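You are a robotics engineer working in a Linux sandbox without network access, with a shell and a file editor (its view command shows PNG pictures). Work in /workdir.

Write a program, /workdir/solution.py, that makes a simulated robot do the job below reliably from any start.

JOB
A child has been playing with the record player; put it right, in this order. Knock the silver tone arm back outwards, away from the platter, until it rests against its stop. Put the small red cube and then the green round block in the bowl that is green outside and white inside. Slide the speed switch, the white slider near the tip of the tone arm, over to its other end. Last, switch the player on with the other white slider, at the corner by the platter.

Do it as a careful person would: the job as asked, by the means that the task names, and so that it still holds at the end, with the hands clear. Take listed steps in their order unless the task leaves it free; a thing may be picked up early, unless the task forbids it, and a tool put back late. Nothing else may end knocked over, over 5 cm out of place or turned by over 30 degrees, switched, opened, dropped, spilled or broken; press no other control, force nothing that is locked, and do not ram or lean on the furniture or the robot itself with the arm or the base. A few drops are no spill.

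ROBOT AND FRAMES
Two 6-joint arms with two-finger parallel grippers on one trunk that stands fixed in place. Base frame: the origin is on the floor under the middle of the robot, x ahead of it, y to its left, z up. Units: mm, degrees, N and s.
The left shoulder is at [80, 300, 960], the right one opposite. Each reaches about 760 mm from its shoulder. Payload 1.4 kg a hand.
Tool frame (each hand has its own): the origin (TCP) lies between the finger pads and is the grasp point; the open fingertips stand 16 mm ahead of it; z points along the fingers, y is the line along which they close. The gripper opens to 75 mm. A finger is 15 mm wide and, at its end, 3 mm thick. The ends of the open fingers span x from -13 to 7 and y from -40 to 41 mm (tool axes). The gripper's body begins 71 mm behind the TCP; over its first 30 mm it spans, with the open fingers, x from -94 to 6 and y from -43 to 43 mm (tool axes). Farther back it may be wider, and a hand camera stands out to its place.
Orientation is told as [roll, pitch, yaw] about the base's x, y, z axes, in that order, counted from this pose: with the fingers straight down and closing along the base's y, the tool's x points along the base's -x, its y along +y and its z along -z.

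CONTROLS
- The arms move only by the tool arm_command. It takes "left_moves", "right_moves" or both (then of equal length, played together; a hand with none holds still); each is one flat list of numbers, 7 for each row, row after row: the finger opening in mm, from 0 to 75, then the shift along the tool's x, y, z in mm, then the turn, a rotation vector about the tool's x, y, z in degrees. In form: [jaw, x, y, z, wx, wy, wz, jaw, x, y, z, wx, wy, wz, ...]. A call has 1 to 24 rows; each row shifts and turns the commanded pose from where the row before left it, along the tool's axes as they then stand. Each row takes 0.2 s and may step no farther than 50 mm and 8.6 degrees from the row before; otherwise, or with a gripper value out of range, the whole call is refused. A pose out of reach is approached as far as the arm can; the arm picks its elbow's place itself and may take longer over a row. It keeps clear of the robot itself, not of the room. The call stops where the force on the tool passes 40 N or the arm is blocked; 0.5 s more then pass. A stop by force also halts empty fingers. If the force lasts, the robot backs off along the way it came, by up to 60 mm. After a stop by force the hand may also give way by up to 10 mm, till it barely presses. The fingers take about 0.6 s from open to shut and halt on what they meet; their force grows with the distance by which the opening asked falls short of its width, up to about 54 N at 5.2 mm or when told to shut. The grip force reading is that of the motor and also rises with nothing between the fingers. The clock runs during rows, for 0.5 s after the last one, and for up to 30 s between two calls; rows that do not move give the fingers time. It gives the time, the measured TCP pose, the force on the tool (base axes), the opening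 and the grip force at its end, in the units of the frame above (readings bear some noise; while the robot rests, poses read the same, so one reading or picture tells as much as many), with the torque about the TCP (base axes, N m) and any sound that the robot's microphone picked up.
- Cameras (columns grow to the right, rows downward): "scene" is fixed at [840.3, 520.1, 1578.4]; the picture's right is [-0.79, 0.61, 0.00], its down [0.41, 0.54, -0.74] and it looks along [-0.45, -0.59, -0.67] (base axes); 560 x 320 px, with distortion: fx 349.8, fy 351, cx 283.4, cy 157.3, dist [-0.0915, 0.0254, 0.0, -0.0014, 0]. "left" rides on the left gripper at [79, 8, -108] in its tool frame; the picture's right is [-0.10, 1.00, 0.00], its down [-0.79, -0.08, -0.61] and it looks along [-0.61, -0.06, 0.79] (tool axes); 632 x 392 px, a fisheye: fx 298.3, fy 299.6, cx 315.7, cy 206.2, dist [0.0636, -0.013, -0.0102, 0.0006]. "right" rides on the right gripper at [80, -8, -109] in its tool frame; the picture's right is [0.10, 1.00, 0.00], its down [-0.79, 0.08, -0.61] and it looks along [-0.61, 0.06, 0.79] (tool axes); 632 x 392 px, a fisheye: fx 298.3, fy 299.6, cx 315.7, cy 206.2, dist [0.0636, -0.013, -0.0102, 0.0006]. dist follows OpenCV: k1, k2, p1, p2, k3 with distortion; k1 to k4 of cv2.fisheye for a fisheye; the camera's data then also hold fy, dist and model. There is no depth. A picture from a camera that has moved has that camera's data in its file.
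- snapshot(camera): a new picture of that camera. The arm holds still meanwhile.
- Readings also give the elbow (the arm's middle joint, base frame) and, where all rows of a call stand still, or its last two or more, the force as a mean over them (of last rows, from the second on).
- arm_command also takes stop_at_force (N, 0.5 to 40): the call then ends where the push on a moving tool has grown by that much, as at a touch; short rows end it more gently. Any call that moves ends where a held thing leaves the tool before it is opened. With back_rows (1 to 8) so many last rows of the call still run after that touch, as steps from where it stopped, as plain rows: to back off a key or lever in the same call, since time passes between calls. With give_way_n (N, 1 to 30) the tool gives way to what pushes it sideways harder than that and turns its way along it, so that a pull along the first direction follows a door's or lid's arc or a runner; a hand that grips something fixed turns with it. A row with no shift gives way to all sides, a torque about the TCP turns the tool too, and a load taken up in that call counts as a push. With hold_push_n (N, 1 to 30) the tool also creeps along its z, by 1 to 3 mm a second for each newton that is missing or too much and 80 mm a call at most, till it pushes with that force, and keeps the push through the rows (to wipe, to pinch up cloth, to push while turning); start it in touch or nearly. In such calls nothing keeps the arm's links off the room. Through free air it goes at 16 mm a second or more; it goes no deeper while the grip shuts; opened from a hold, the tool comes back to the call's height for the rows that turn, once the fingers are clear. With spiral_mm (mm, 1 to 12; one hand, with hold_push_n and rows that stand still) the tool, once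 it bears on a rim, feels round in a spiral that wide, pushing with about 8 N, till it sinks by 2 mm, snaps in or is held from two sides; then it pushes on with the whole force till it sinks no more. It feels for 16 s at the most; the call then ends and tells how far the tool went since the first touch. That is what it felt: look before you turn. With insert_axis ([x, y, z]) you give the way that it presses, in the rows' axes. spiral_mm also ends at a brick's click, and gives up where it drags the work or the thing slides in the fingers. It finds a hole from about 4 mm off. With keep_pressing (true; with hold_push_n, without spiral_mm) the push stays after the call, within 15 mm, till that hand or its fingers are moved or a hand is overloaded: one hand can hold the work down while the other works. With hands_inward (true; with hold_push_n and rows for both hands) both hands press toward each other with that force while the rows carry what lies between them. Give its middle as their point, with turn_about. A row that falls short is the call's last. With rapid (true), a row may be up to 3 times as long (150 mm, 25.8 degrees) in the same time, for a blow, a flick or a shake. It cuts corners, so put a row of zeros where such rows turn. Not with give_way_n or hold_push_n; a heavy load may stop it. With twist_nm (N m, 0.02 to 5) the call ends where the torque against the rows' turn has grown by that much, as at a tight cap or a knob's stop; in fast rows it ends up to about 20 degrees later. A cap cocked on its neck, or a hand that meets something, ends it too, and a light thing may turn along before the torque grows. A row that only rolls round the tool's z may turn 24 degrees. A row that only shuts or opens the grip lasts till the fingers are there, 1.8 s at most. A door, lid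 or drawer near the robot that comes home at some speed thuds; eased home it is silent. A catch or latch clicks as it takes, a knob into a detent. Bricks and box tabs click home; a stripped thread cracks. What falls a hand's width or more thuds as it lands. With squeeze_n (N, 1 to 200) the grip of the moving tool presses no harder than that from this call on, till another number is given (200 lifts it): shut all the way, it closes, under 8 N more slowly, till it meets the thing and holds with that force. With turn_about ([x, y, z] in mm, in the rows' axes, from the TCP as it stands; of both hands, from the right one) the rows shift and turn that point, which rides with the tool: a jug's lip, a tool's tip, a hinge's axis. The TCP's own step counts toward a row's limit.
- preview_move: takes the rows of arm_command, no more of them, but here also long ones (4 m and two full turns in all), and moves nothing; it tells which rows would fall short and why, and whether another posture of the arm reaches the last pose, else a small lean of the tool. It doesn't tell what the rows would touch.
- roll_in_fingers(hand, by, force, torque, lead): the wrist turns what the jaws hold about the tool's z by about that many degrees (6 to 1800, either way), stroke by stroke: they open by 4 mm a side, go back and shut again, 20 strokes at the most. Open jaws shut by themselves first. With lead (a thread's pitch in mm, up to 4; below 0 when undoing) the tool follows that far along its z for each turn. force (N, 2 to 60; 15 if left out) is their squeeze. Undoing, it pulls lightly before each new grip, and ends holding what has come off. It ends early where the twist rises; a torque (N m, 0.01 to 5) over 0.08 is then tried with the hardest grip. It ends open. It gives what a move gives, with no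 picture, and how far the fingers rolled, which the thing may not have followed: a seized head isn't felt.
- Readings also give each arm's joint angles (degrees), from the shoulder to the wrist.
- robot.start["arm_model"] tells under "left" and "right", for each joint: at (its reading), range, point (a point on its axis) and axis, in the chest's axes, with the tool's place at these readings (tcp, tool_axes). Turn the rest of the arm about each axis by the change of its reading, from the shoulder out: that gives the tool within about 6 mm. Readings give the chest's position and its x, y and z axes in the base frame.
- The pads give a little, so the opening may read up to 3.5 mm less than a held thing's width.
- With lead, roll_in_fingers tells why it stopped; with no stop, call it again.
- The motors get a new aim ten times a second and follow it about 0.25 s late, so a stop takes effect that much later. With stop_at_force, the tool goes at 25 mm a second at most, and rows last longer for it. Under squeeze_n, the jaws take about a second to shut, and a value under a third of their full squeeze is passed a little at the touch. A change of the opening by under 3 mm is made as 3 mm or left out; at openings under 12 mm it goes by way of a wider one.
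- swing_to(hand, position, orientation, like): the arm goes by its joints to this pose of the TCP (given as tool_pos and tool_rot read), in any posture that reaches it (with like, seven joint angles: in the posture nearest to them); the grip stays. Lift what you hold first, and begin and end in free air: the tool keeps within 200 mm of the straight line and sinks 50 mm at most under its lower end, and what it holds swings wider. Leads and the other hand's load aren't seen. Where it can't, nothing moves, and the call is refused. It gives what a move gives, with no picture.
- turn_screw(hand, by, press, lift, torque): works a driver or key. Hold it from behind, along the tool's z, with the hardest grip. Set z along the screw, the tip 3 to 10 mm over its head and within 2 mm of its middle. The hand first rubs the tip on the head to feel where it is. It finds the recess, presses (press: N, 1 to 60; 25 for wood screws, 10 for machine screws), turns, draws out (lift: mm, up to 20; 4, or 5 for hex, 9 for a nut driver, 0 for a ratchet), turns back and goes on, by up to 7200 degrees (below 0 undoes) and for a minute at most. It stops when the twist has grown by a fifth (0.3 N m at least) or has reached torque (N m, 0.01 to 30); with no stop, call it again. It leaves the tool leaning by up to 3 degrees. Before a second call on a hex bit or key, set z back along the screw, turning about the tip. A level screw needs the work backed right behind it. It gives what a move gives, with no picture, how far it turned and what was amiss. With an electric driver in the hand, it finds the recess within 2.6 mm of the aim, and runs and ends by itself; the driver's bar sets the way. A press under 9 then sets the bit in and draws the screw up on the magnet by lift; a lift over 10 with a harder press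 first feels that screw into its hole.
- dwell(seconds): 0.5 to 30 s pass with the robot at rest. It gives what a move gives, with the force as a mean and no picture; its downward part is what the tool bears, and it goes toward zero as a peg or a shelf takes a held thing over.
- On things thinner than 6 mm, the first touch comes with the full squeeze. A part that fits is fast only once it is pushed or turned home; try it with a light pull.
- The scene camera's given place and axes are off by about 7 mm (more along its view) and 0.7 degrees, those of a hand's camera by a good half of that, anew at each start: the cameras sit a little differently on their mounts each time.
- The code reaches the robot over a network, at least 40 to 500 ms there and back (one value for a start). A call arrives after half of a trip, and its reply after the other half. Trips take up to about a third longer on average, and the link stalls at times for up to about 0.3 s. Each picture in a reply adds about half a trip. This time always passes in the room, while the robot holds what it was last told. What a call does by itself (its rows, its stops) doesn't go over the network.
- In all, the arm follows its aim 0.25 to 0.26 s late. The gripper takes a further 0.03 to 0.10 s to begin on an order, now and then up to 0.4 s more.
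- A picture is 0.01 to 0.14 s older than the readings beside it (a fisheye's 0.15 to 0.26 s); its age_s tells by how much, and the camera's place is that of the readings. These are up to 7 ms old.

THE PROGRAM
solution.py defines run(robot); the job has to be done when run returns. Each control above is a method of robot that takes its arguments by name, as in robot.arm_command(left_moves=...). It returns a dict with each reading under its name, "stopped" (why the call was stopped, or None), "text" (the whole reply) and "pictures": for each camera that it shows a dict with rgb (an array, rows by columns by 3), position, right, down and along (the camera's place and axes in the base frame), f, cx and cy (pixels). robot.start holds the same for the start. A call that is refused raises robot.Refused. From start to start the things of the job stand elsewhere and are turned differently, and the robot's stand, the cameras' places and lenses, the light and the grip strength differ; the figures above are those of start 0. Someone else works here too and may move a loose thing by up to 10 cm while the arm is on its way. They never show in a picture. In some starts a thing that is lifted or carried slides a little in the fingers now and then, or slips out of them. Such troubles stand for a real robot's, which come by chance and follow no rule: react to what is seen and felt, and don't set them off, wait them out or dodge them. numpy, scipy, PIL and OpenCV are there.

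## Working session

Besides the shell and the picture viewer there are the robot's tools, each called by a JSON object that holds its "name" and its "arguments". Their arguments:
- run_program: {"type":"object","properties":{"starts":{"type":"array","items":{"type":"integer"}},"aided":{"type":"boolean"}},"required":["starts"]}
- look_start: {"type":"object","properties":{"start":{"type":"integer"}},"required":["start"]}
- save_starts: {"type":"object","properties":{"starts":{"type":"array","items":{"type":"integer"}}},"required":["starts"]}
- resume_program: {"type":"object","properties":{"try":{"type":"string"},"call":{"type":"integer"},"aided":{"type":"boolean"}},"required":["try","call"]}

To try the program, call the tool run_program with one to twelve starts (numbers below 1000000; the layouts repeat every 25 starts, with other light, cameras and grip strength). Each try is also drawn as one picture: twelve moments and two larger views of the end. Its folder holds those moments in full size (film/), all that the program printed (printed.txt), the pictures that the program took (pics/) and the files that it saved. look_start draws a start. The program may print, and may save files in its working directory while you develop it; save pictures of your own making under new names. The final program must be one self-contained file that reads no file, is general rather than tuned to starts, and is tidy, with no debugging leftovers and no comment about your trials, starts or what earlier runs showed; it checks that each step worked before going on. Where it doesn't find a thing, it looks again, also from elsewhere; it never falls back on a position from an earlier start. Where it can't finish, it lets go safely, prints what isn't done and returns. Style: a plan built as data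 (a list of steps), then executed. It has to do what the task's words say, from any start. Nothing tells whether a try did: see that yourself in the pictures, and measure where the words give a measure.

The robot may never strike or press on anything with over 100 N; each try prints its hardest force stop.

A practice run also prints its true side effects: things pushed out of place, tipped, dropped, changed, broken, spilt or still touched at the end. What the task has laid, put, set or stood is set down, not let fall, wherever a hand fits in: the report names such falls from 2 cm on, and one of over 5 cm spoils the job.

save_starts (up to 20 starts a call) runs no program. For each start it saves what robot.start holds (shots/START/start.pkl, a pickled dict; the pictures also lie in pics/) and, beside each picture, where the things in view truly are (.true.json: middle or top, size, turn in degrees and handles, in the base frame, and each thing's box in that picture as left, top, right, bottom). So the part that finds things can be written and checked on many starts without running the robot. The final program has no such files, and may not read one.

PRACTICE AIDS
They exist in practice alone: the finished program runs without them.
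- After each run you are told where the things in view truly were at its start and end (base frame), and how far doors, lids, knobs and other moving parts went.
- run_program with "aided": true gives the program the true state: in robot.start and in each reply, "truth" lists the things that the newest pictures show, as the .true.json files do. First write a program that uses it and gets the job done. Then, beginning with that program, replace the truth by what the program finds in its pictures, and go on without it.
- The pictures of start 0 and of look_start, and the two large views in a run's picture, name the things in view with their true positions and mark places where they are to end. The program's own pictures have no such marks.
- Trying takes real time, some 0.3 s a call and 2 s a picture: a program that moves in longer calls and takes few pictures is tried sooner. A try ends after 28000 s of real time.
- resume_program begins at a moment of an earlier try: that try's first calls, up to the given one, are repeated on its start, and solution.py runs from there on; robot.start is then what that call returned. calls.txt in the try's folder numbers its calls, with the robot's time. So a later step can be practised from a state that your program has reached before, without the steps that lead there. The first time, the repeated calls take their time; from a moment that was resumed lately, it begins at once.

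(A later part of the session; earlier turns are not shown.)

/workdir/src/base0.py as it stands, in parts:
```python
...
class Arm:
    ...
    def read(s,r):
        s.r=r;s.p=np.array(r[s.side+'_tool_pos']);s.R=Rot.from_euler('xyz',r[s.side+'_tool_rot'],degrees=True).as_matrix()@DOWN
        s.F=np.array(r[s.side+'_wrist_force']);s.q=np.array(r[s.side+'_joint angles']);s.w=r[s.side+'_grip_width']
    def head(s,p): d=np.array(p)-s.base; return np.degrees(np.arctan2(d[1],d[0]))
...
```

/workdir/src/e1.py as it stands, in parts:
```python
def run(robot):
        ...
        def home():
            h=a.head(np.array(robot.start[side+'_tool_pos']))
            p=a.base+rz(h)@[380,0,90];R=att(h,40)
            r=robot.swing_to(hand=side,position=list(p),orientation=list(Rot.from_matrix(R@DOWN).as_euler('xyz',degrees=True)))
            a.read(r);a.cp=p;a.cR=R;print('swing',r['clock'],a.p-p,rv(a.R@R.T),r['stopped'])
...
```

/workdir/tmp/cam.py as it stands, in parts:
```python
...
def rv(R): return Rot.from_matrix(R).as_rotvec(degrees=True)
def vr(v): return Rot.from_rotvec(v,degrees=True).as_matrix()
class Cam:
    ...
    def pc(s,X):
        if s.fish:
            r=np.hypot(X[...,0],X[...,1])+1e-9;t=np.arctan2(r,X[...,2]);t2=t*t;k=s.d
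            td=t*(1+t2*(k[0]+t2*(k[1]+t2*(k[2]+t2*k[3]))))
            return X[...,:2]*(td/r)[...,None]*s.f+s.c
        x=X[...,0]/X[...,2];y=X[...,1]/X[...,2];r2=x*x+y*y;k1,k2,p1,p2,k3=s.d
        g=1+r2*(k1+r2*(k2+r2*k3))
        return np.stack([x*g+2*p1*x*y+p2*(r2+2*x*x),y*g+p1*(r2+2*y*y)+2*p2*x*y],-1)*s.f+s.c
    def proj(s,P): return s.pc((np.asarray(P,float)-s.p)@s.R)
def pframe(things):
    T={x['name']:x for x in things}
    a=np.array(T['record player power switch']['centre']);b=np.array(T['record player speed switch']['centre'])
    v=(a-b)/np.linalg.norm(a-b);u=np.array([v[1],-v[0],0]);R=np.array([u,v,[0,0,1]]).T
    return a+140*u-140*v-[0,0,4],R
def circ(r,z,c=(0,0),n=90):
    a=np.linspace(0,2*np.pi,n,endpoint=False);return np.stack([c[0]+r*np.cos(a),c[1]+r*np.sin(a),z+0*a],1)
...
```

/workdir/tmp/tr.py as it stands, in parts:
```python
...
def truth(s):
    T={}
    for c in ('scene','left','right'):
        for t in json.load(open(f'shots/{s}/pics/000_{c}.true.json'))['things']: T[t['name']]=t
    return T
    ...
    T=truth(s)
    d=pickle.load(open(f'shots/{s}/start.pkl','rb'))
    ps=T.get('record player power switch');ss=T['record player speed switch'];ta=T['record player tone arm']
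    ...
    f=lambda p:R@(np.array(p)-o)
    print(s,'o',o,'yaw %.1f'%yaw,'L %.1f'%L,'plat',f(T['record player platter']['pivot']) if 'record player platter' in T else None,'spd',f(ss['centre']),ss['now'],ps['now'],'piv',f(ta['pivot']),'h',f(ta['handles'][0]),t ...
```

View /workdir/tmp/a.png

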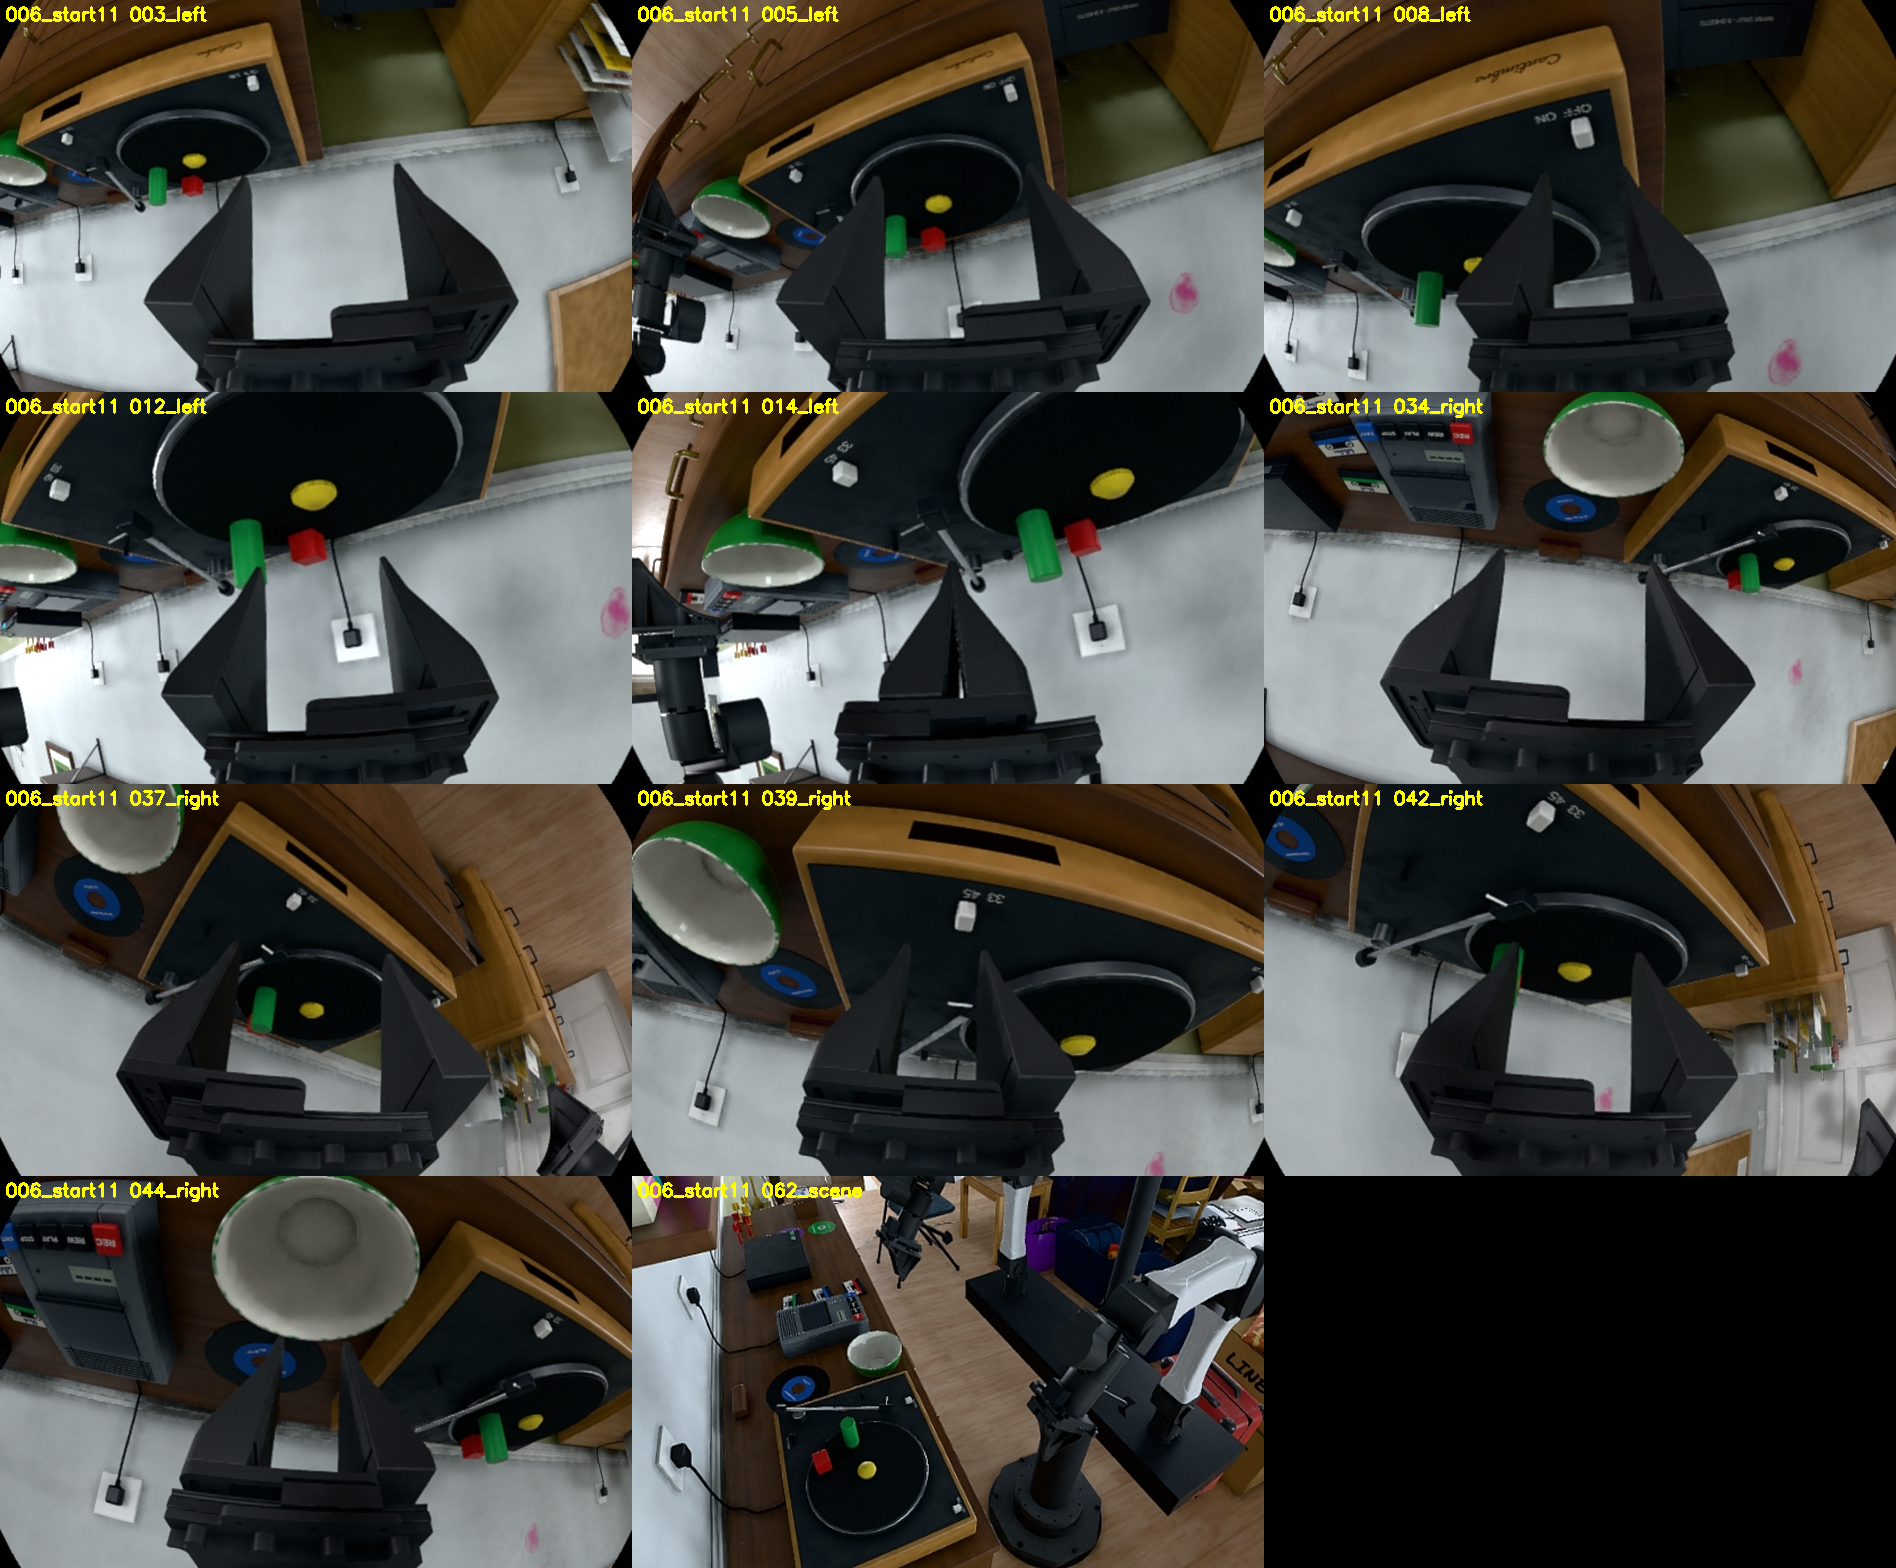

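```bash
cd /workdir; cat > tmp/v0.py <<'E'
from cam import *
import glob
UP=np.array([0,0,1.])
def unit(v): return v/np.linalg.norm(v,axis=-1,keepdims=True)
def box(c,size): return np.array(c,float)+np.array([[x,y,z] for x in(-.5,.5) for y in(-.5,.5) for z in(-.5,.5)])*size
def outline(c,corners,spacing=5):
    rel=corners-c.p
    axis=-UP if rel[:,2].max()<-5 else unit(rel.mean(0))
    a=unit(np.cross(axis,[0.01,1,0.3]));flat=(rel/(rel@axis)[:,None])@np.array([a,np.cross(axis,a)]).T
    h=cv2.convexHull(flat.astype(np.float32),returnPoints=False)[:,0];h=np.r_[h,h[0]]
    ring=corners[h];s=np.r_[0,np.cumsum(np.linalg.norm(np.diff(ring,axis=0),axis=1))]
    at=lambda t:np.stack([np.interp(t,s,ring[:,k],period=s[-1]) for k in range(3)],1)
    t=np.linspace(0,s[-1],600);px=c.proj(at(t));l=np.r_[0,np.cumsum(np.linalg.norm(np.diff(px,axis=0),axis=1))]
    area=np.sum(px[:-1,0]*px[1:,1]-px[1:,0]*px[:-1,1])
    t=np.interp(np.linspace(0,l[-1],int(np.clip(l[-1]/spacing,16,600)),endpoint=False)+1,l,t)
    d=unit(c.proj(at(t+.3))-c.proj(at(t-.3)))
    k=np.clip(np.searchsorted(s,t)-1,0,len(s)-2);w=(t-s[k])/(s[k+1]-s[k])
    return at(t),np.sign(area)*np.stack([d[:,1],-d[:,0]],1),(h[k],h[k+1],w[:,None])
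def grip_mask(c,Rt,pt,w):
    m=np.zeros(c.rgb.shape[:2],np.uint8)
    for sg in(-1,1):
        P=np.array([[x,sg*(w/2+y),z] for x,y,z in[(4,0,17),(4,3,17),(-10,0,17),(-10,3,17),(-10,0,-58),(-10,28,-58),(-70,0,-58),(-70,28,-58),(-10,26,-35)]])
        cv2.fillConvexPoly(m,cv2.convexHull(c.proj(pt+P@Rt.T).astype(np.int32)),1)
    P=box((-44,0,-85),(100,110,50));cv2.fillConvexPoly(m,cv2.convexHull(c.proj(pt+P@Rt.T).astype(np.int32)),1)
    return cv2.dilate(m,np.ones((13,13),np.uint8))
def shade(P): return P.mean(-1)
def t_border(i,o,i1,o1):
    return (o1[...,0]-i1[...,0])*((i[...,0]-i[...,2]<0.25*i[...,0]+6)&(o[...,0]>1.4*i[...,0]+10)&(o[...,0]-o[...,2]>0.28*o[...,0]))
def t_mat(i,o,i1,o1):
    return (shade(o1)-shade(i1))*((np.ptp(o,axis=-1)<0.3*o.max(-1)+5)&(i.max(-1)<70))
def t_rim(i,o,i1,o1):
    return (shade(i1)-shade(o1))*((np.ptp(i,axis=-1)<0.3*i.max(-1)+5)&(np.ptp(o,axis=-1)<0.3*o.max(-1)+8))
def t_cap(i,o,i1,o1):
    return (i1[...,1]-o1[...,1])*((i[...,1]>0.7*i[...,0])&(i[...,2]<0.6*i[...,1])&(i[...,0]>0.9*i[...,1])&(o.max(-1)<.5*i[...,1]))
def search(c,X,n,test,L,minr):
    px=c.proj(X);t=np.arange(-L-3,L+4)
    g=(px[:,None]+t[None,:,None]*n[:,None]).astype(np.float32)
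    P=cv2.remap(c.img,g[...,0],g[...,1],cv2.INTER_LINEAR)
    ok=cv2.remap(c.free,g[...,0],g[...,1],cv2.INTER_NEAREST)>0
    r=test(P[:,:-4],P[:,4:],P[:,1:-3],P[:,3:-1])*(ok[:,:-4]&ok[:,4:]);t=t[2:-2]
    peak=(r[:,1:-1]>=r[:,:-2])&(r[:,1:-1]>=r[:,2:])
    k=np.argmax(r[:,1:-1]*peak*(1-.5*(t[1:-1]/L)**2),1)+1;I=np.arange(len(X))
    a,b,d=r[I,k-1],r[I,k],r[I,k+1];good=(b>minr)&peak[I,k-1]
    off=t[k]+np.where((a>0)&(d>0),.5*(a-d)/np.minimum(a-2*b+d,-1e-3),0)
    return px+off[:,None]*n,good
PAR=dict(u0=-160,u1=160,v0=-240,v1=160,zd=0,rm=117,zm0=13,rp=122,zp0=1,zp1=12,rc=17.5,zc1=20,rc2=8,zc2=25,ku=14,kv=10,kz=10)
def bodies(p):
    return [(box(((p['u0']+p['u1'])/2,(p['v0']+p['v1'])/2,p['zd']-.25),(p['u1']-p['u0'],p['v1']-p['v0'],.5)),t_border,20,1),
      (np.vstack([circ(p['rm'],p['zm0']),circ(p['rm'],15)]),t_mat,12,.5),
      (np.vstack([circ(p['rp'],p['zp0']),circ(p['rp'],p['zp1'])]),t_rim,8,.5),
      (np.vstack([circ(p['rc'],15,n=30),circ(p['rc'],p['zc1'],n=30),circ(p['rc2'],p['zc2'],n=30)]),t_cap,25,1),
      (box((-140,140,p['kz']/2),(p['ku'],p['kv'],p['kz'])),t_rim,30,1),(box((-140,-146,p['kz']/2),(p['ku'],p['kv'],p['kz'])),t_rim,30,1)]
def register(c,p,sched=((40,[0,3]),(25,[0,3]),(14,[0,3]),(8,[0,1,2,3]),(4,range(6)),(3,range(6)))):
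    B=bodies(p)
    for L,use in sched:
        M=[]
        for bi in use:
            C,test,minr,w=B[bi]
            X,n,idx=outline(c,C,3 if bi>2 else 5);f,g=search(c,X,n,test,L,minr)
            M.append((X[g],n[g],f[g],np.full(g.sum(),w),bi,[a[g] for a in idx]))
        X,n,f,w=[np.concatenate([m[k] for m in M]) for k in range(4)]
        def res(x): return np.r_[w*np.sum((c.pc((X-c.p0-x[3:])@(c.R0@vr(x[:3])))-f)*n,1),x[:3]/3,x[3:]/8]
        x=least_squares(res,np.r_[rv(c.R0.T@c.R),c.p-c.p0],loss='cauchy',f_scale=max(.6,L/6)).x
        c.R=c.R0@vr(x[:3]);c.p=c.p0+x[3:]
    c.M=M;return res(x)[:-6]
def load(pat):
    for d in sorted(sum([glob.glob(p) for p in pat],[])):
        L=pickle.load(open(d+'/log.pkl','rb'));s=int(d.split('start')[1])
        import tr;o,RP=pframe(tr.truth(s%25).values())
        for i,e in enumerate(L):
            (name,pic),=e['reply']['pictures'].items()
            if name=='scene':continue
            c=Cam(pic);c.free=1-grip_mask(c,e['R'],e['p'],e['w']);c.img=cv2.GaussianBlur(c.rgb.astype(np.float32),(0,0),.6)
            c.mR=e['R'].T@c.R;c.mp=e['R'].T@(c.p-e['p'])
            c.p=RP.T@(c.p-o);c.R=RP.T@c.R;c.p0=c.p;c.R0=c.R;c.e=e;c.name=f'{s} {name} {i}';c.s=s;c.o=o;c.RP=RP
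            yield c
if __name__=='__main__':
    C=list(load(['runs/004*','runs/005*','runs/006*']));p=dict(PAR)
    C=[c for c in C if c.p[2]>30 and np.linalg.norm(c.p)<600]
    for it in range(3):
        for c in C: c.r=register(c,p) if it==0 else register(c,p,((5,range(6)),(3,range(6))))
        G=[c for c in C if (abs(c.r)<1).sum()>130];keys=list(p)
        def res(x):
            B=bodies(dict(zip(keys,x[:len(keys)])));out=[]
            for i,c in enumerate(G):
                y=x[len(keys)+6*i:][:6];R=c.R@vr(y[:3])
                for X,n,f,w,bi,(a,b,t) in c.M:
                    X=B[bi][0][a]*(1-t)+B[bi][0][b]*t;out.append(w*np.sum((c.pc((X-c.p-y[3:])@R)-f)*n,1))
            return np.concatenate(out)
        x=least_squares(res,np.r_[list(p.values()),np.zeros(6*len(G))],loss='cauchy',f_scale=.6,max_nfev=10).x
        p=dict(zip(keys,np.round(x[:len(keys)],2).tolist()));print(len(G),len(C),p)
    ims=[]
    for c in C:
        c.r=register(c,p,((3,range(6)),))
        Rt=c.R@c.mR.T;pt=c.p-Rt@c.mp;R0=c.R0@c.mR.T;p0=c.p0-R0@c.mp
        print(c.name,(abs(c.r)<1).sum(),len(c.r),'%.2f'%np.median(abs(c.r)),'tcp',p0.round(),'d',pt-p0,'rot(tool)',rv(R0.T@Rt))
    pickle.dump((C,p),open('tmp/reg.pkl','wb'))
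E
time python3 tmp/v0.py
```

```text
45 52 {'u0': -159.66, 'u1': 156.39, 'v0': -239.62, 'v1': 159.81, 'zd': -2.56, 'rm': 118.87, 'zm0': 11.38, 'rp': 124.3, 'zp0': 1.63, 'zp1': 13.21, 'rc': 18.35, 'zc1': 20.43, 'rc2': 10.41, 'zc2': 27.35, 'ku': 13.07, 'kv': 9.85, 'kz': 10.52}
47 52 {'u0': -159.64, 'u1': 153.26, 'v0': -239.58, 'v1': 159.72, 'zd': -2.67, 'rm': 119.17, 'zm0': 10.84, 'rp': 124.52, 'zp0': 1.78, 'zp1': 13.05, 'rc': 18.37, 'zc1': 20.07, 'rc2': 10.21, 'zc2': 26.76, 'ku': 12.95, 'kv': 9.74, 'kz': 10.7}
48 52 {'u0': -159.65, 'u1': 152.98, 'v0': -239.63, 'v1': 159.68, 'zd': -2.7, 'rm': 119.22, 'zm0': 10.73, 'rp': 124.5, 'zp0': 1.76, 'zp1': 13.15, 'rc': 18.38, 'zc1': 20.05, 'rc2': 10.17, 'zc2': 26.75, 'ku': 12.92, 'kv': 9.77, 'kz': 10.73}
0 left 0 273 281 0.07 tcp [-230.   92.  193.] d [-9.2  2.3 10.4] rot(tool) [-0.4 -0.7 -3.3]
0 left 1 284 293 0.07 tcp [-145.  139.   82.] d [-11.   -2.5   9.6] rot(tool) [-0.4 -0.6 -3. ]
0 left 2 272 279 0.07 tcp [-140.  139.   40.] d [-10.5  -2.6   8.5] rot(tool) [-0.4 -0.6 -3. ]
0 left 4 310 325 0.08 tcp [-140.  138.  140.] d [-11.6  -1.9   9.1] rot(tool) [-0.5 -0.6 -3.2]
0 left 5 217 234 0.09 tcp [-83.  31. 133.] d [-14.3   1.2   5.4] rot(tool) [-0.6 -0.7 -3.4]
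0 left 7 343 368 0.09 tcp [-81.  43.  41.] d [-13.9  -1.3   4.5] rot(tool) [-0.1 -0.6 -3.1]
0 right 9 160 173 0.09 tcp [-250. -385.  166.] d [ 0.1  2.  -1.9] rot(tool) [-1.1  1.8 -2.8]
0 right 10 255 266 0.04 tcp [-138. -149.   83.] d [ 1.1 -5.4 -1.7] rot(tool) [-0.5  2.  -2.7]
0 right 11 232 232 0.04 tcp [-139. -148.   35.] d [ 1.  -5.6 -2.4] rot(tool) [-0.5  2.2 -2.7]
0 right 13 152 169 0.25 tcp [-170. -372.  103.] d [-1.5  0.3  1.4] rot(tool) [-0.8  1.9 -2.7]
0 right 14 152 158 0.15 tcp [-119. -367.   35.] d [-2.3  0.6  0.8] rot(tool) [-0.6  1.7 -2.7]
8 left 0 128 162 0.03 tcp [-72.  67.  35.] d [ 0.8 16.8 -9.7] rot(tool) [ 2.9 -3.1 -0.3]
8 left 1 326 366 0.23 tcp [-89. -32.  34.] d [-5.3  3.3 -1.2] rot(tool) [-1.8  1.2  0. ]
8 left 2 341 357 0.19 tcp [-97. -28.  97.] d [-6.1  2.8 -2. ] rot(tool) [-2.1  0.9 -0.2]
8 left 3 112 135 0.04 tcp [-144.  163.   27.] d [ 51.6 -12.8 -41.1] rot(tool) [ 5.3 -9.4  3.9]
8 left 4 112 127 0.03 tcp [-145.  163.   20.] d [ 37.1  -8.6 -30.7] rot(tool) [ 3.8 -6.2  3.1]
8 left 5 177 179 0.04 tcp [-145.  134.   19.] d [-4.8  3.6  0.8] rot(tool) [-2.1  1.4  0.2]
8 left 6 256 272 0.09 tcp [-148.  146.  107.] d [-5.3  0.2  0.7] rot(tool) [-1.7  1.5  0.2]
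8 left 7 248 263 0.10 tcp [-148.  146.  107.] d [-5.4 -0.3  1.2] rot(tool) [-1.8  1.5  0.2]
11 left 0 222 229 0.08 tcp [-277.  201.  187.] d [-4.3 -3.3  3.2] rot(tool) [0.4 1.5 7.3]
11 left 1 231 243 0.08 tcp [-233.   92.  171.] d [-2.3 -0.2  5.1] rot(tool) [-0.1  1.5  7.2]
11 left 2 260 270 0.11 tcp [-144.  139.   51.] d [-3.5 -3.6  2.9] rot(tool) [0.3 1.4 7.5]
11 left 3 261 273 0.15 tcp [-81.  21. 117.] d [-4.8  0.5 -1.2] rot(tool) [-0.1  1.4  7.2]
11 left 4 230 264 0.15 tcp [-128.  -89.  102.] d [-3.2  1.1 -2.4] rot(tool) [-0.2  1.7  7.4]
11 right 5 183 196 0.07 tcp [-218. -398.  191.] d [-1.   4.6 -5.2] rot(tool) [-0.1  4.4 -1. ]
11 right 6 201 210 0.07 tcp [-230. -174.  174.] d [ 1.2 -9.   3.8] rot(tool) [ 0.2  4.6 -1.1]
11 right 7 325 336 0.07 tcp [-143. -146.   57.] d [-4.1 -6.2  0.9] rot(tool) [ 2.3  3.8 -2.5]
11 right 8 282 293 0.13 tcp [-148. -104.  103.] d [  0.4 -10.2  -3.9] rot(tool) [ 0.5  4.8 -1.1]
11 right 9 187 198 0.07 tcp [-132. -355.   98.] d [-3.1  2.8  2.2] rot(tool) [ 0.4  4.4 -1.1]
18 left 0 208 223 0.08 tcp [-326.  166.  187.] d [ 2.5  0.7 -5.8] rot(tool) [0.2 3.  2.3]
18 left 1 261 275 0.09 tcp [-229.   94.  172.] d [ 0.7  4.  -6.3] rot(tool) [-0.1  3.4  2.1]
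18 left 2 106 123 0.01 tcp [-140.  138.   55.] d [ 48.1   0.1 -48.6] rot(tool) [  1.2 -11.8   3.4]
18 left 3 233 246 0.15 tcp [-80.  25. 114.] d [  1.8   3.4 -11. ] rot(tool) [-0.3  3.2  2. ]
18 left 4 315 347 0.21 tcp [-130.  -87.   94.] d [  2.8   5.  -11. ] rot(tool) [-0.1  3.6  2.3]
18 right 6 217 236 0.07 tcp [-229. -171.  176.] d [-1.8 -3.3  0. ] rot(tool) [-0.1  0.5  1. ]
18 right 7 307 313 0.08 tcp [-141. -150.   57.] d [-0.7 -1.9 -3.5] rot(tool) [0.  0.2 0.5]
18 right 8 235 247 0.12 tcp [-151.  -99.  117.] d [-3.  -0.9 -2.5] rot(tool) [-0.2  0.5  0.8]
18 right 9 166 185 0.13 tcp [-127. -371.   98.] d [-3.6  0.1  0.3] rot(tool) [0.  0.3 0.9]
3 left 0 267 288 0.08 tcp [-225.   89.  178.] d [ 0.7 -0.1 -4.9] rot(tool) [0.8 1.5 1.4]
3 left 1 227 247 0.11 tcp [-231.   90.  171.] d [-0.5  0.8 -4.2] rot(tool) [1.  1.3 1.3]
3 left 2 271 277 0.08 tcp [-141.  140.   53.] d [-0.8 -1.1 -3.9] rot(tool) [0.8 1.8 1.2]
3 left 3 252 260 0.13 tcp [-81.  22. 116.] d [ 0.8  2.2 -5.9] rot(tool) [0.4 1.5 1. ]
3 left 4 261 301 0.17 tcp [-130.  -91.  104.] d [ 2.5  1.9 -6.7] rot(tool) [0.7 1.9 1.4]
3 right 6 211 231 0.06 tcp [-228. -173.  174.] d [ -1.4 -15.5 -10.8] rot(tool) [-1.8  3.7  0.4]
3 right 7 292 293 0.05 tcp [-143. -150.   57.] d [ -0.4 -14.3 -16.1] rot(tool) [-0.2  3.9 -1.3]
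3 right 8 272 280 0.07 tcp [-153.  -99.   95.] d [ -1.2 -14.  -17.9] rot(tool) [-2.   3.8 -0.1]
3 right 9 174 187 0.09 tcp [-130. -378.   94.] d [-8.2 -7.8 -5.6] rot(tool) [-1.8  3.4  0.4]
5 left 0 140 143 0.05 tcp [-152.  275.  175.] d [-1.  -7.5  1.7] rot(tool) [1.  2.4 0.4]
5 left 1 261 275 0.13 tcp [-229.   91.  165.] d [-2.5 -2.   4.5] rot(tool) [1.4 1.6 0. ]
5 left 2 292 308 0.07 tcp [-136.  139.   54.] d [-3.4 -6.3  3.5] rot(tool) [1.3 1.8 0.1]
5 left 3 267 277 0.12 tcp [-81.  23. 114.] d [-5.7 -1.5  1. ] rot(tool) [ 0.8  1.5 -0.3]
5 left 4 236 270 0.17 tcp [-128.  -90.  108.] d [-4.5  1.   1.4] rot(tool) [ 0.7  1.4 -0. ]
real	1m0.032s
user	1m4.906s
sys	0m1.024s
```

```bash
cd /workdir; cat > tmp/f0.py <<'E'
from v0 import *
C=[c for c in load(['runs/004*'])]
c=C[4];print(c.name,c.mp,c.mR)
c.p=c.mp;c.R=c.mR
im=cv2.resize((255*(c.rgb[150:392,130:530,::-1]/255.)**.6).astype(np.uint8),None,fx=4,fy=4,interpolation=cv2.INTER_CUBIC)
for sg in(-1,1):
  for z in (16,0,-20,-40,-60):
    for x in (7,0,-13,-30,-50,-70):
        p=(c.proj([x,sg*37.5,z])+.5-[130,150])*4
        cv2.circle(im,tuple(p.astype(int)),2,(0,0,255),-1)
        if x in(7,-70):cv2.putText(im,f'{x},{z}',tuple(p.astype(int)+[4,0]),0,.4,(255,0,0),1)
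cv2.imwrite('tmp/a.png',im)
E
python3 tmp/f0.py
```

```text
0 left 5 [  79.5    8.2 -106.8] [[-0.1 -0.8 -0.6]
 [ 1.  -0.1 -0.1]
 [ 0.  -0.6  0.8]]
```

View /workdir/tmp/a.png

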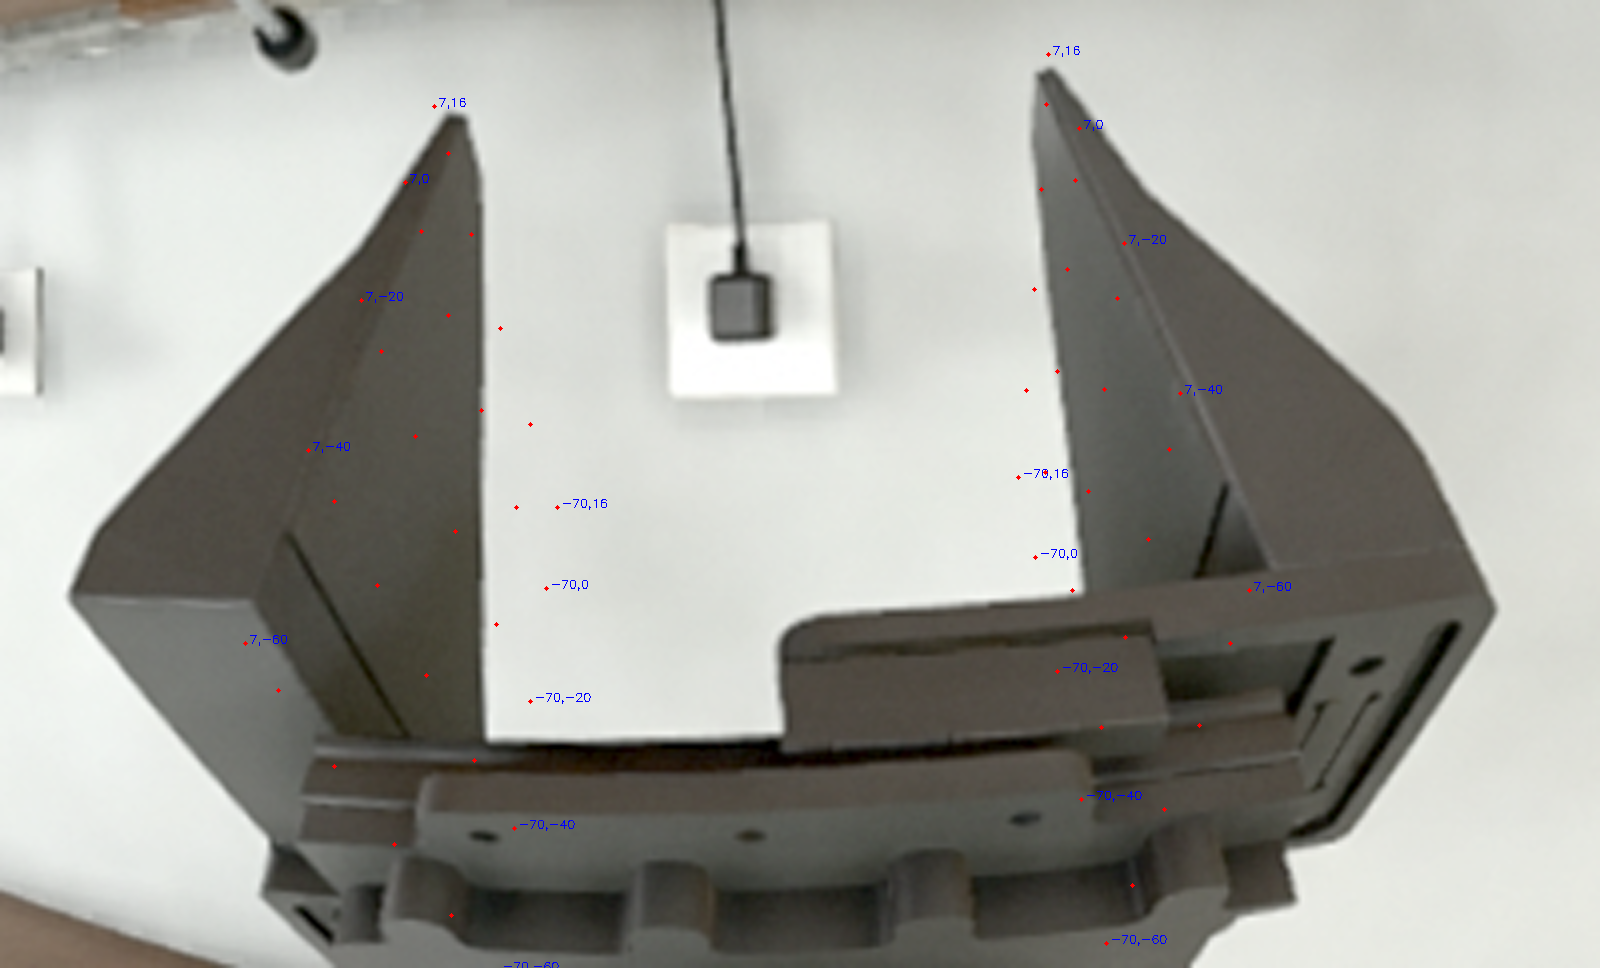

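```bash
cd /workdir; cat > tmp/f1.py <<'E'
from v0 import *
V=[]
def mount(st,side):
    c=Cam(st['pictures'][side]);R=Rot.from_euler('xyz',st[side+'_tool_rot'],degrees=True).as_matrix()@np.diag([-1.,1,-1])
    return R.T@c.R,R.T@(c.p-st[side+'_tool_pos']),c
ST={s:pickle.load(open(f'shots/{s}/start.pkl','rb')) for s in range(20)}
for s in range(20):
    for side in('left','right'):
        R,p,c=mount(ST[s],side);c.R0,c.p0=R,p;c.key=(s,side);c.w=ST[s][side+'_grip_width'];V.append(c)
        if s<3:print(s,side,p,c.f,c.c)
for c in load(['runs/004*','runs/005*','runs/006*']):
    side=c.name.split()[1];c.R0,c.p0,_=mount(ST[c.s],side);c.key=(c.s,side);c.w=c.e['w'];V.append(c)
for c in V: c.img=cv2.GaussianBlur(c.rgb.astype(np.float32),(0,0),.6);c.free=np.ones(c.rgb.shape[:2],np.uint8)
keys=sorted({c.key for c in V})
# far inner base, far inner tip, near inner tip, near outer tip, knee1, knee2, corner
F0=np.array([[-42,0,-20],[-7,0,16],[5,0,16],[5,2.5,16],[6,5,-11],[6,22,-46],[6,23,-55.]])
def t_f(i,o,i1,o1): return (o1[...,0]-i1[...,0])*((i[...,0]-i[...,2]<0.35*i[...,0]+6)&(o[...,0]>1.5*i[...,0]+10))
def pts(F,w,sg,k,t): return (F[k]*(1-t)+F[k+1]*t+[0,w/2,0])*np.stack([sg*0+1,sg,sg*0+1],1)
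K,Tt,SG=[],[],[]
for sg in(-1,1):
    for k,n in enumerate((10,3,3,6,10,3)):
        for t in (np.arange(n)+1)/(n+1):K.append(k);Tt.append([t if k!=2 else .5]);SG.append(sg)
K,Tt,SG=map(np.array,(K,Tt,SG))
F=F0.copy();E={k:np.zeros(6) for k in keys}
def r1(c,F,e):
    g,n,f=c.m
    return np.sum((c.pc((pts(F,c.w,SG[g],K[g],Tt[g])-c.p0-e[3:])@c.R0@vr(e[:3]))-f)*n,1)
rob=lambda r,s:np.sign(r)*s*np.sqrt(np.log1p((r/s)**2))
for L in (14,10,6,4,3,3,3):
    for c in V:
        e=E[c.key];c.R=c.R0@vr(e[:3]);c.p=c.p0+e[3:]
        X=pts(F,c.w,SG,K,Tt);d=unit(c.proj(pts(F,c.w,SG,K,Tt+.01))-c.proj(X));n=np.stack([d[:,1],-d[:,0]],1)*SG[:,None]
        f,g=search(c,X,n,t_f,L,20)
        if c.w<10:g&=K>2
        c.m=(g,n[g],f[g])
    def res(x):
        F=F0+x[:21].reshape(7,3);Es=dict(zip(keys,x[21:].reshape(-1,6)))
        return np.concatenate([rob(r1(c,F,Es[c.key]),L/6)/.6 for c in V]+[x[:21]/4,F[:3,1]/.05,(F[2:4,2]-16)/.5,(x[21:].reshape(-1,6)/[.25,.25,.25,2.3,2.3,2.3]).ravel()])
    x0=np.r_[(F-F0).ravel(),np.ravel([E[k] for k in keys])]
    N=len(res(x0));S=np.zeros((N,len(x0)),bool);S[:,:21]=1;i=0
    for c in V: m=c.m[0].sum();j=21+6*keys.index(c.key);S[i:i+m,j:j+6]=1;i+=m
    S[N-6*len(keys):,21:]=np.eye(6*len(keys))
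    x=least_squares(res,x0,jac_sparsity=S,max_nfev=15,x_scale='jac').x
    F=F0+x[:21].reshape(7,3);E=dict(zip(keys,x[21:].reshape(-1,6)))
print(F)
A=np.array([E[k] for k in keys]);np.set_printoptions(precision=2);print(A.mean(0),A.std(0))
for k in keys:
    if k[0] in(0,3,5,8,11,18):r=np.concatenate([r1(c,F,E[k]) for c in V if c.key==k]);print(k,E[k],len(r),'%.2f'%np.median(abs(r)))
E
time python3 tmp/f1.py
```

```text
0 left [  79.3    8.7 -107.1] [298.3 299.6] [315.7 206.2]
0 right [  80.8   -8.6 -108.7] [298.3 299.6] [315.7 206.2]
1 left [  80.4    8.5 -107.7] [298.3 299.6] [315.7 206.2]
1 right [  80.6   -9.  -108.4] [298.3 299.6] [315.7 206.2]
2 left [  80.3    8.5 -108. ] [298.3 299.6] [315.7 206.2]
2 right [  80.6   -8.5 -108.5] [298.3 299.6] [315.7 206.2]
[[-35.2   0.1 -22. ]
 [ -7.    0.   18.3]
 [  5.1  -0.1  17.2]
 [  7.1   1.7  15.9]
 [  7.2   6.4 -11.5]
 [  7.4  23.1 -51.4]
 [  8.7  21.8 -54.5]]
[-0.01  0.04  0.01 -0.12  0.18 -0.53] [0.13 0.11 0.15 2.78 2.24 2.77]
(0, 'left') [-0.24  0.12 -0.39  6.02 -1.15 -6.74] 236 0.19
(0, 'right') [-0.03  0.12  0.07 -1.14 -0.46  1.24] 123 0.15
(3, 'left') [ 0.46 -0.03 -0.27 -0.06  0.16  7.06] 245 0.11
(3, 'right') [ 0.3  -0.08  0.07  4.52 -1.18  1.  ] 279 0.40
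(5, 'left') [ 0.12  0.15  0.1  -1.28 -1.59 -2.24] 238 0.29
(5, 'right') [ 0.09  0.04 -0.05 -1.6   0.66  1.55] 80 0.11
(8, 'left') [ 0.16 -0.2  -0.28  2.67  1.48  0.36] 159 0.10
(8, 'right') [-0.07 -0.   -0.19  0.49  2.55 -2.84] 21 0.05
(11, 'left') [-0.06 -0.02 -0.12  1.22 -3.08 -2.5 ] 209 0.19
(11, 'right') [-0.11  0.24 -0.21 -2.43  1.54 -5.26] 159 0.21
(18, 'left') [ 0.    0.38  0.35 -2.37 -0.76  4.29] 244 0.24
(18, 'right') [-0.07  0.12  0.24  1.96 -0.07  2.31] 310 0.30
real	0m17.539s
user	0m17.217s
sys	0m0.470s
```

```bash
cd /workdir; cat > tmp/v1.py <<'E'
import v0,tr
from v0 import *
C,p=pickle.load(open('tmp/reg.pkl','rb'))
C=[c for c in C if (abs(c.r)<1).sum()>150 and c.s!=8]
p.update(zm1=15,zc0=15,kz0=0,zd0=-3.2,bias=0,ku_=-140,kv1=140,kv2=-146);del p['u0'],p['v0'],p['v1']
def t_red(i,o,i1,o1):
    f=lambda P:P[...,0]-(P[...,1]+P[...,2])/2
    return np.linalg.norm(i1-o1,axis=-1)*((f(i)>.4*i[...,0])&(f(o)<.4*f(i)))
def t_green(i,o,i1,o1):
    f=lambda P:P[...,1]-P[...,0]
    return np.linalg.norm(i1-o1,axis=-1)*((f(i)>.4*i[...,1])&(f(o)<.4*f(i)))
TR={s:tr.truth(s) for s in {c.s for c in C}}
def blocks(c):
    T=TR[c.s];f=lambda q:c.RP.T@(np.array(q)-c.o)
    a=f(T['cube block']['centre']);b=f(T['round block']['centre']);a[2]=30
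    return [(box((0,0,0),(29.5,29.5,30))@(c.RP.T@vr([0,0,T['cube block']['yaw']])).T+a,t_red,25,.6),(np.vstack([circ(15,15,b,30),circ(15,75,b,30)]),t_green,25,.6)]
def bodies(p):
    return [(box(((-160+p['u1'])/2,-40,(p['zd']+p['zd0'])/2),(p['u1']+160,400,p['zd']-p['zd0'])),t_border,20,1),
      (np.vstack([circ(p['rm'],p['zm0']),circ(p['rm'],p['zm1'])]),t_mat,12,.4),
      (np.vstack([circ(p['rp'],p['zp0']),circ(p['rp'],p['zp1'])]),t_rim,8,.4),
      (np.vstack([circ(p['rc'],p['zc0'],n=30),circ(p['rc'],p['zc1'],n=30),circ(p['rc2'],p['zc2'],n=30)]),t_cap,25,1),
      (box((p['ku_'],p['kv1'],(p['kz']+p['kz0'])/2),(p['ku'],p['kv'],p['kz']-p['kz0'])),t_rim,30,1),(box((p['ku_'],p['kv2'],(p['kz']+p['kz0'])/2),(p['ku'],p['kv'],p['kz']-p['kz0'])),t_rim,30,1)]
SS=sorted(TR)
for it in range(3):
    for c in C:
        c.bl=blocks(c);v0.bodies=lambda p:bodies(p)+c.bl
        register(c,p,((3,range(8)),))
    keys=list(p);nk=len(keys)+4*len(SS)
    def res(x):
        q=dict(zip(keys,x));B0=bodies(q);out=[]
        for i,c in enumerate(C):
            y=x[nk+6*i:][:6];R=c.R@vr(y[:3]);B=B0+c.bl;dd=x[len(keys)+4*SS.index(c.s):][:4]
            for X,n,f,w,bi,(a,b,t) in c.M:
                X=B[bi][0][a]*(1-t)+B[bi][0][b]*t
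                if bi>5:X=X+np.r_[dd[2*(bi-6):][:2],0]
                out.append(w*(np.sum((c.pc((X-c.p-y[3:])@R)-f)*n,1)+q['bias']*[-1,-1,1,1,1,1,0,0][bi]))
        return np.concatenate(out)
    x=least_squares(res,np.r_[list(p.values()),np.zeros(4*len(SS)+6*len(C))],loss='cauchy',f_scale=.4,max_nfev=8).x
    p=dict(zip(keys,np.round(x[:len(keys)],2).tolist()))
print(p,x[len(keys):nk])
E
time python3 tmp/v1.py
```

```text
{'u1': 156.95, 'zd': -3.47, 'rm': 119.53, 'zm0': 9.58, 'rp': 124.7, 'zp0': 0.6, 'zp1': 12.08, 'rc': 18.55, 'zc1': 19.2, 'rc2': 10.32, 'zc2': 26.02, 'ku': 12.81, 'kv': 9.61, 'kz': 9.45, 'zm1': 14.58, 'zc0': 14.63, 'kz0': -1.45, 'zd0': -4.64, 'bias': 0.09, 'ku_': -140.35, 'kv1': 140.21, 'kv2': -146.19} [ 0.3 -0.1  0.6 -0.2  0.5 -0.5  0.3  0.2 -1.2  0.3  0.5 -0.2 -0.2 -0.5  0.1 -0.8  0.7 -0.3  0.3  0.1]
real	1m20.011s
user	1m26.634s
sys	0m0.632s
```

```bash
cd /workdir; cat > tmp/k.py <<'E'
from v0 import *
def T(R=np.eye(3),p=(0,0,0)):
    M=np.eye(4);M[:3,:3]=R;M[:3,3]=p;return M
def fk(q): return T(vr([0,0,q[0]]))@T(vr([0,q[1],0]),(20,0,0))@T(vr([0,q[2]-13.8,0]),(0,0,264))@T(vr([0,q[3]+13.8,0]),(0,0,252.3))@T(vr([-q[4],0,0]),(0,0,74.1))@T(vr([0,0,q[5]]))@T(p=(44.2,0,166.2))
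A=[];b=[]
for s in (3,5,11,18):
    FR,_=pickle.load(open(f'runs/006_start{s}/fr.pkl','rb'))
    for side,q0,qc,q,F,_ in FR:
        J=np.array([np.r_[(fk(q+.01*e)-fk(q))[:3,3]/1000,np.radians(rv(fk(q+.01*e)[:3,:3]@fk(q)[:3,:3].T))]/np.radians(.01) for e in np.eye(6)]).T
        A.append((np.linalg.inv(J.T)*np.radians(q-qc))[:3]);b.append(F)
A=np.vstack(A);b=np.concatenate(b);k=np.linalg.lstsq(A,b,rcond=None)[0];print(k,np.std(A@k-b),np.std(b))
# tone arm tube height
C,p=pickle.load(open('tmp/reg.pkl','rb'))
ims=[]
for nm in ('0 right 11','0 left 5','18 right 8','3 right 7'):
    c=[c for c in C if c.name==nm][0]
    im=cv2.resize((255*(c.rgb[...,::-1]/255.)**.55).astype(np.uint8),None,fx=3,fy=3,interpolation=cv2.INTER_CUBIC)
    d=np.array([-np.cos(np.radians(22)),np.sin(np.radians(22)),0])
    def dot(P,col):
        for x in np.reshape(c.proj(P),(-1,2)): cv2.circle(im,tuple(((x+.5)*3).astype(int)),2,col,-1)
    for l in range(-40,230,20): dot(np.array([110,-200,30])+l*d,(0,0,255) if l%100 else (0,255,0))
    for z in (-2,10,20): dot([-40,-200,z],(255,255,0));dot(np.array([110,-200,z])+200*d,(255,255,0))
    import tr;bw=c.RP.T@(np.array(tr.truth(c.s)['cereal bowl']['centre'])-c.o)
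    for r,z in ((74,-1),(30,-62)): dot(circ(r,z,bw,40),(255,0,255))
    ims.append(im[::-1,::-1][400:1176,900:])
cv2.imwrite('tmp/a.png',np.vstack([np.hstack(ims[:2]),np.hstack(ims[2:])]))
E
python3 tmp/k.py
```

```text
[ 39.5  62.9 -19.6  42.8 -55.6   8.5] 2.2669781478071087 3.930990317533638
```

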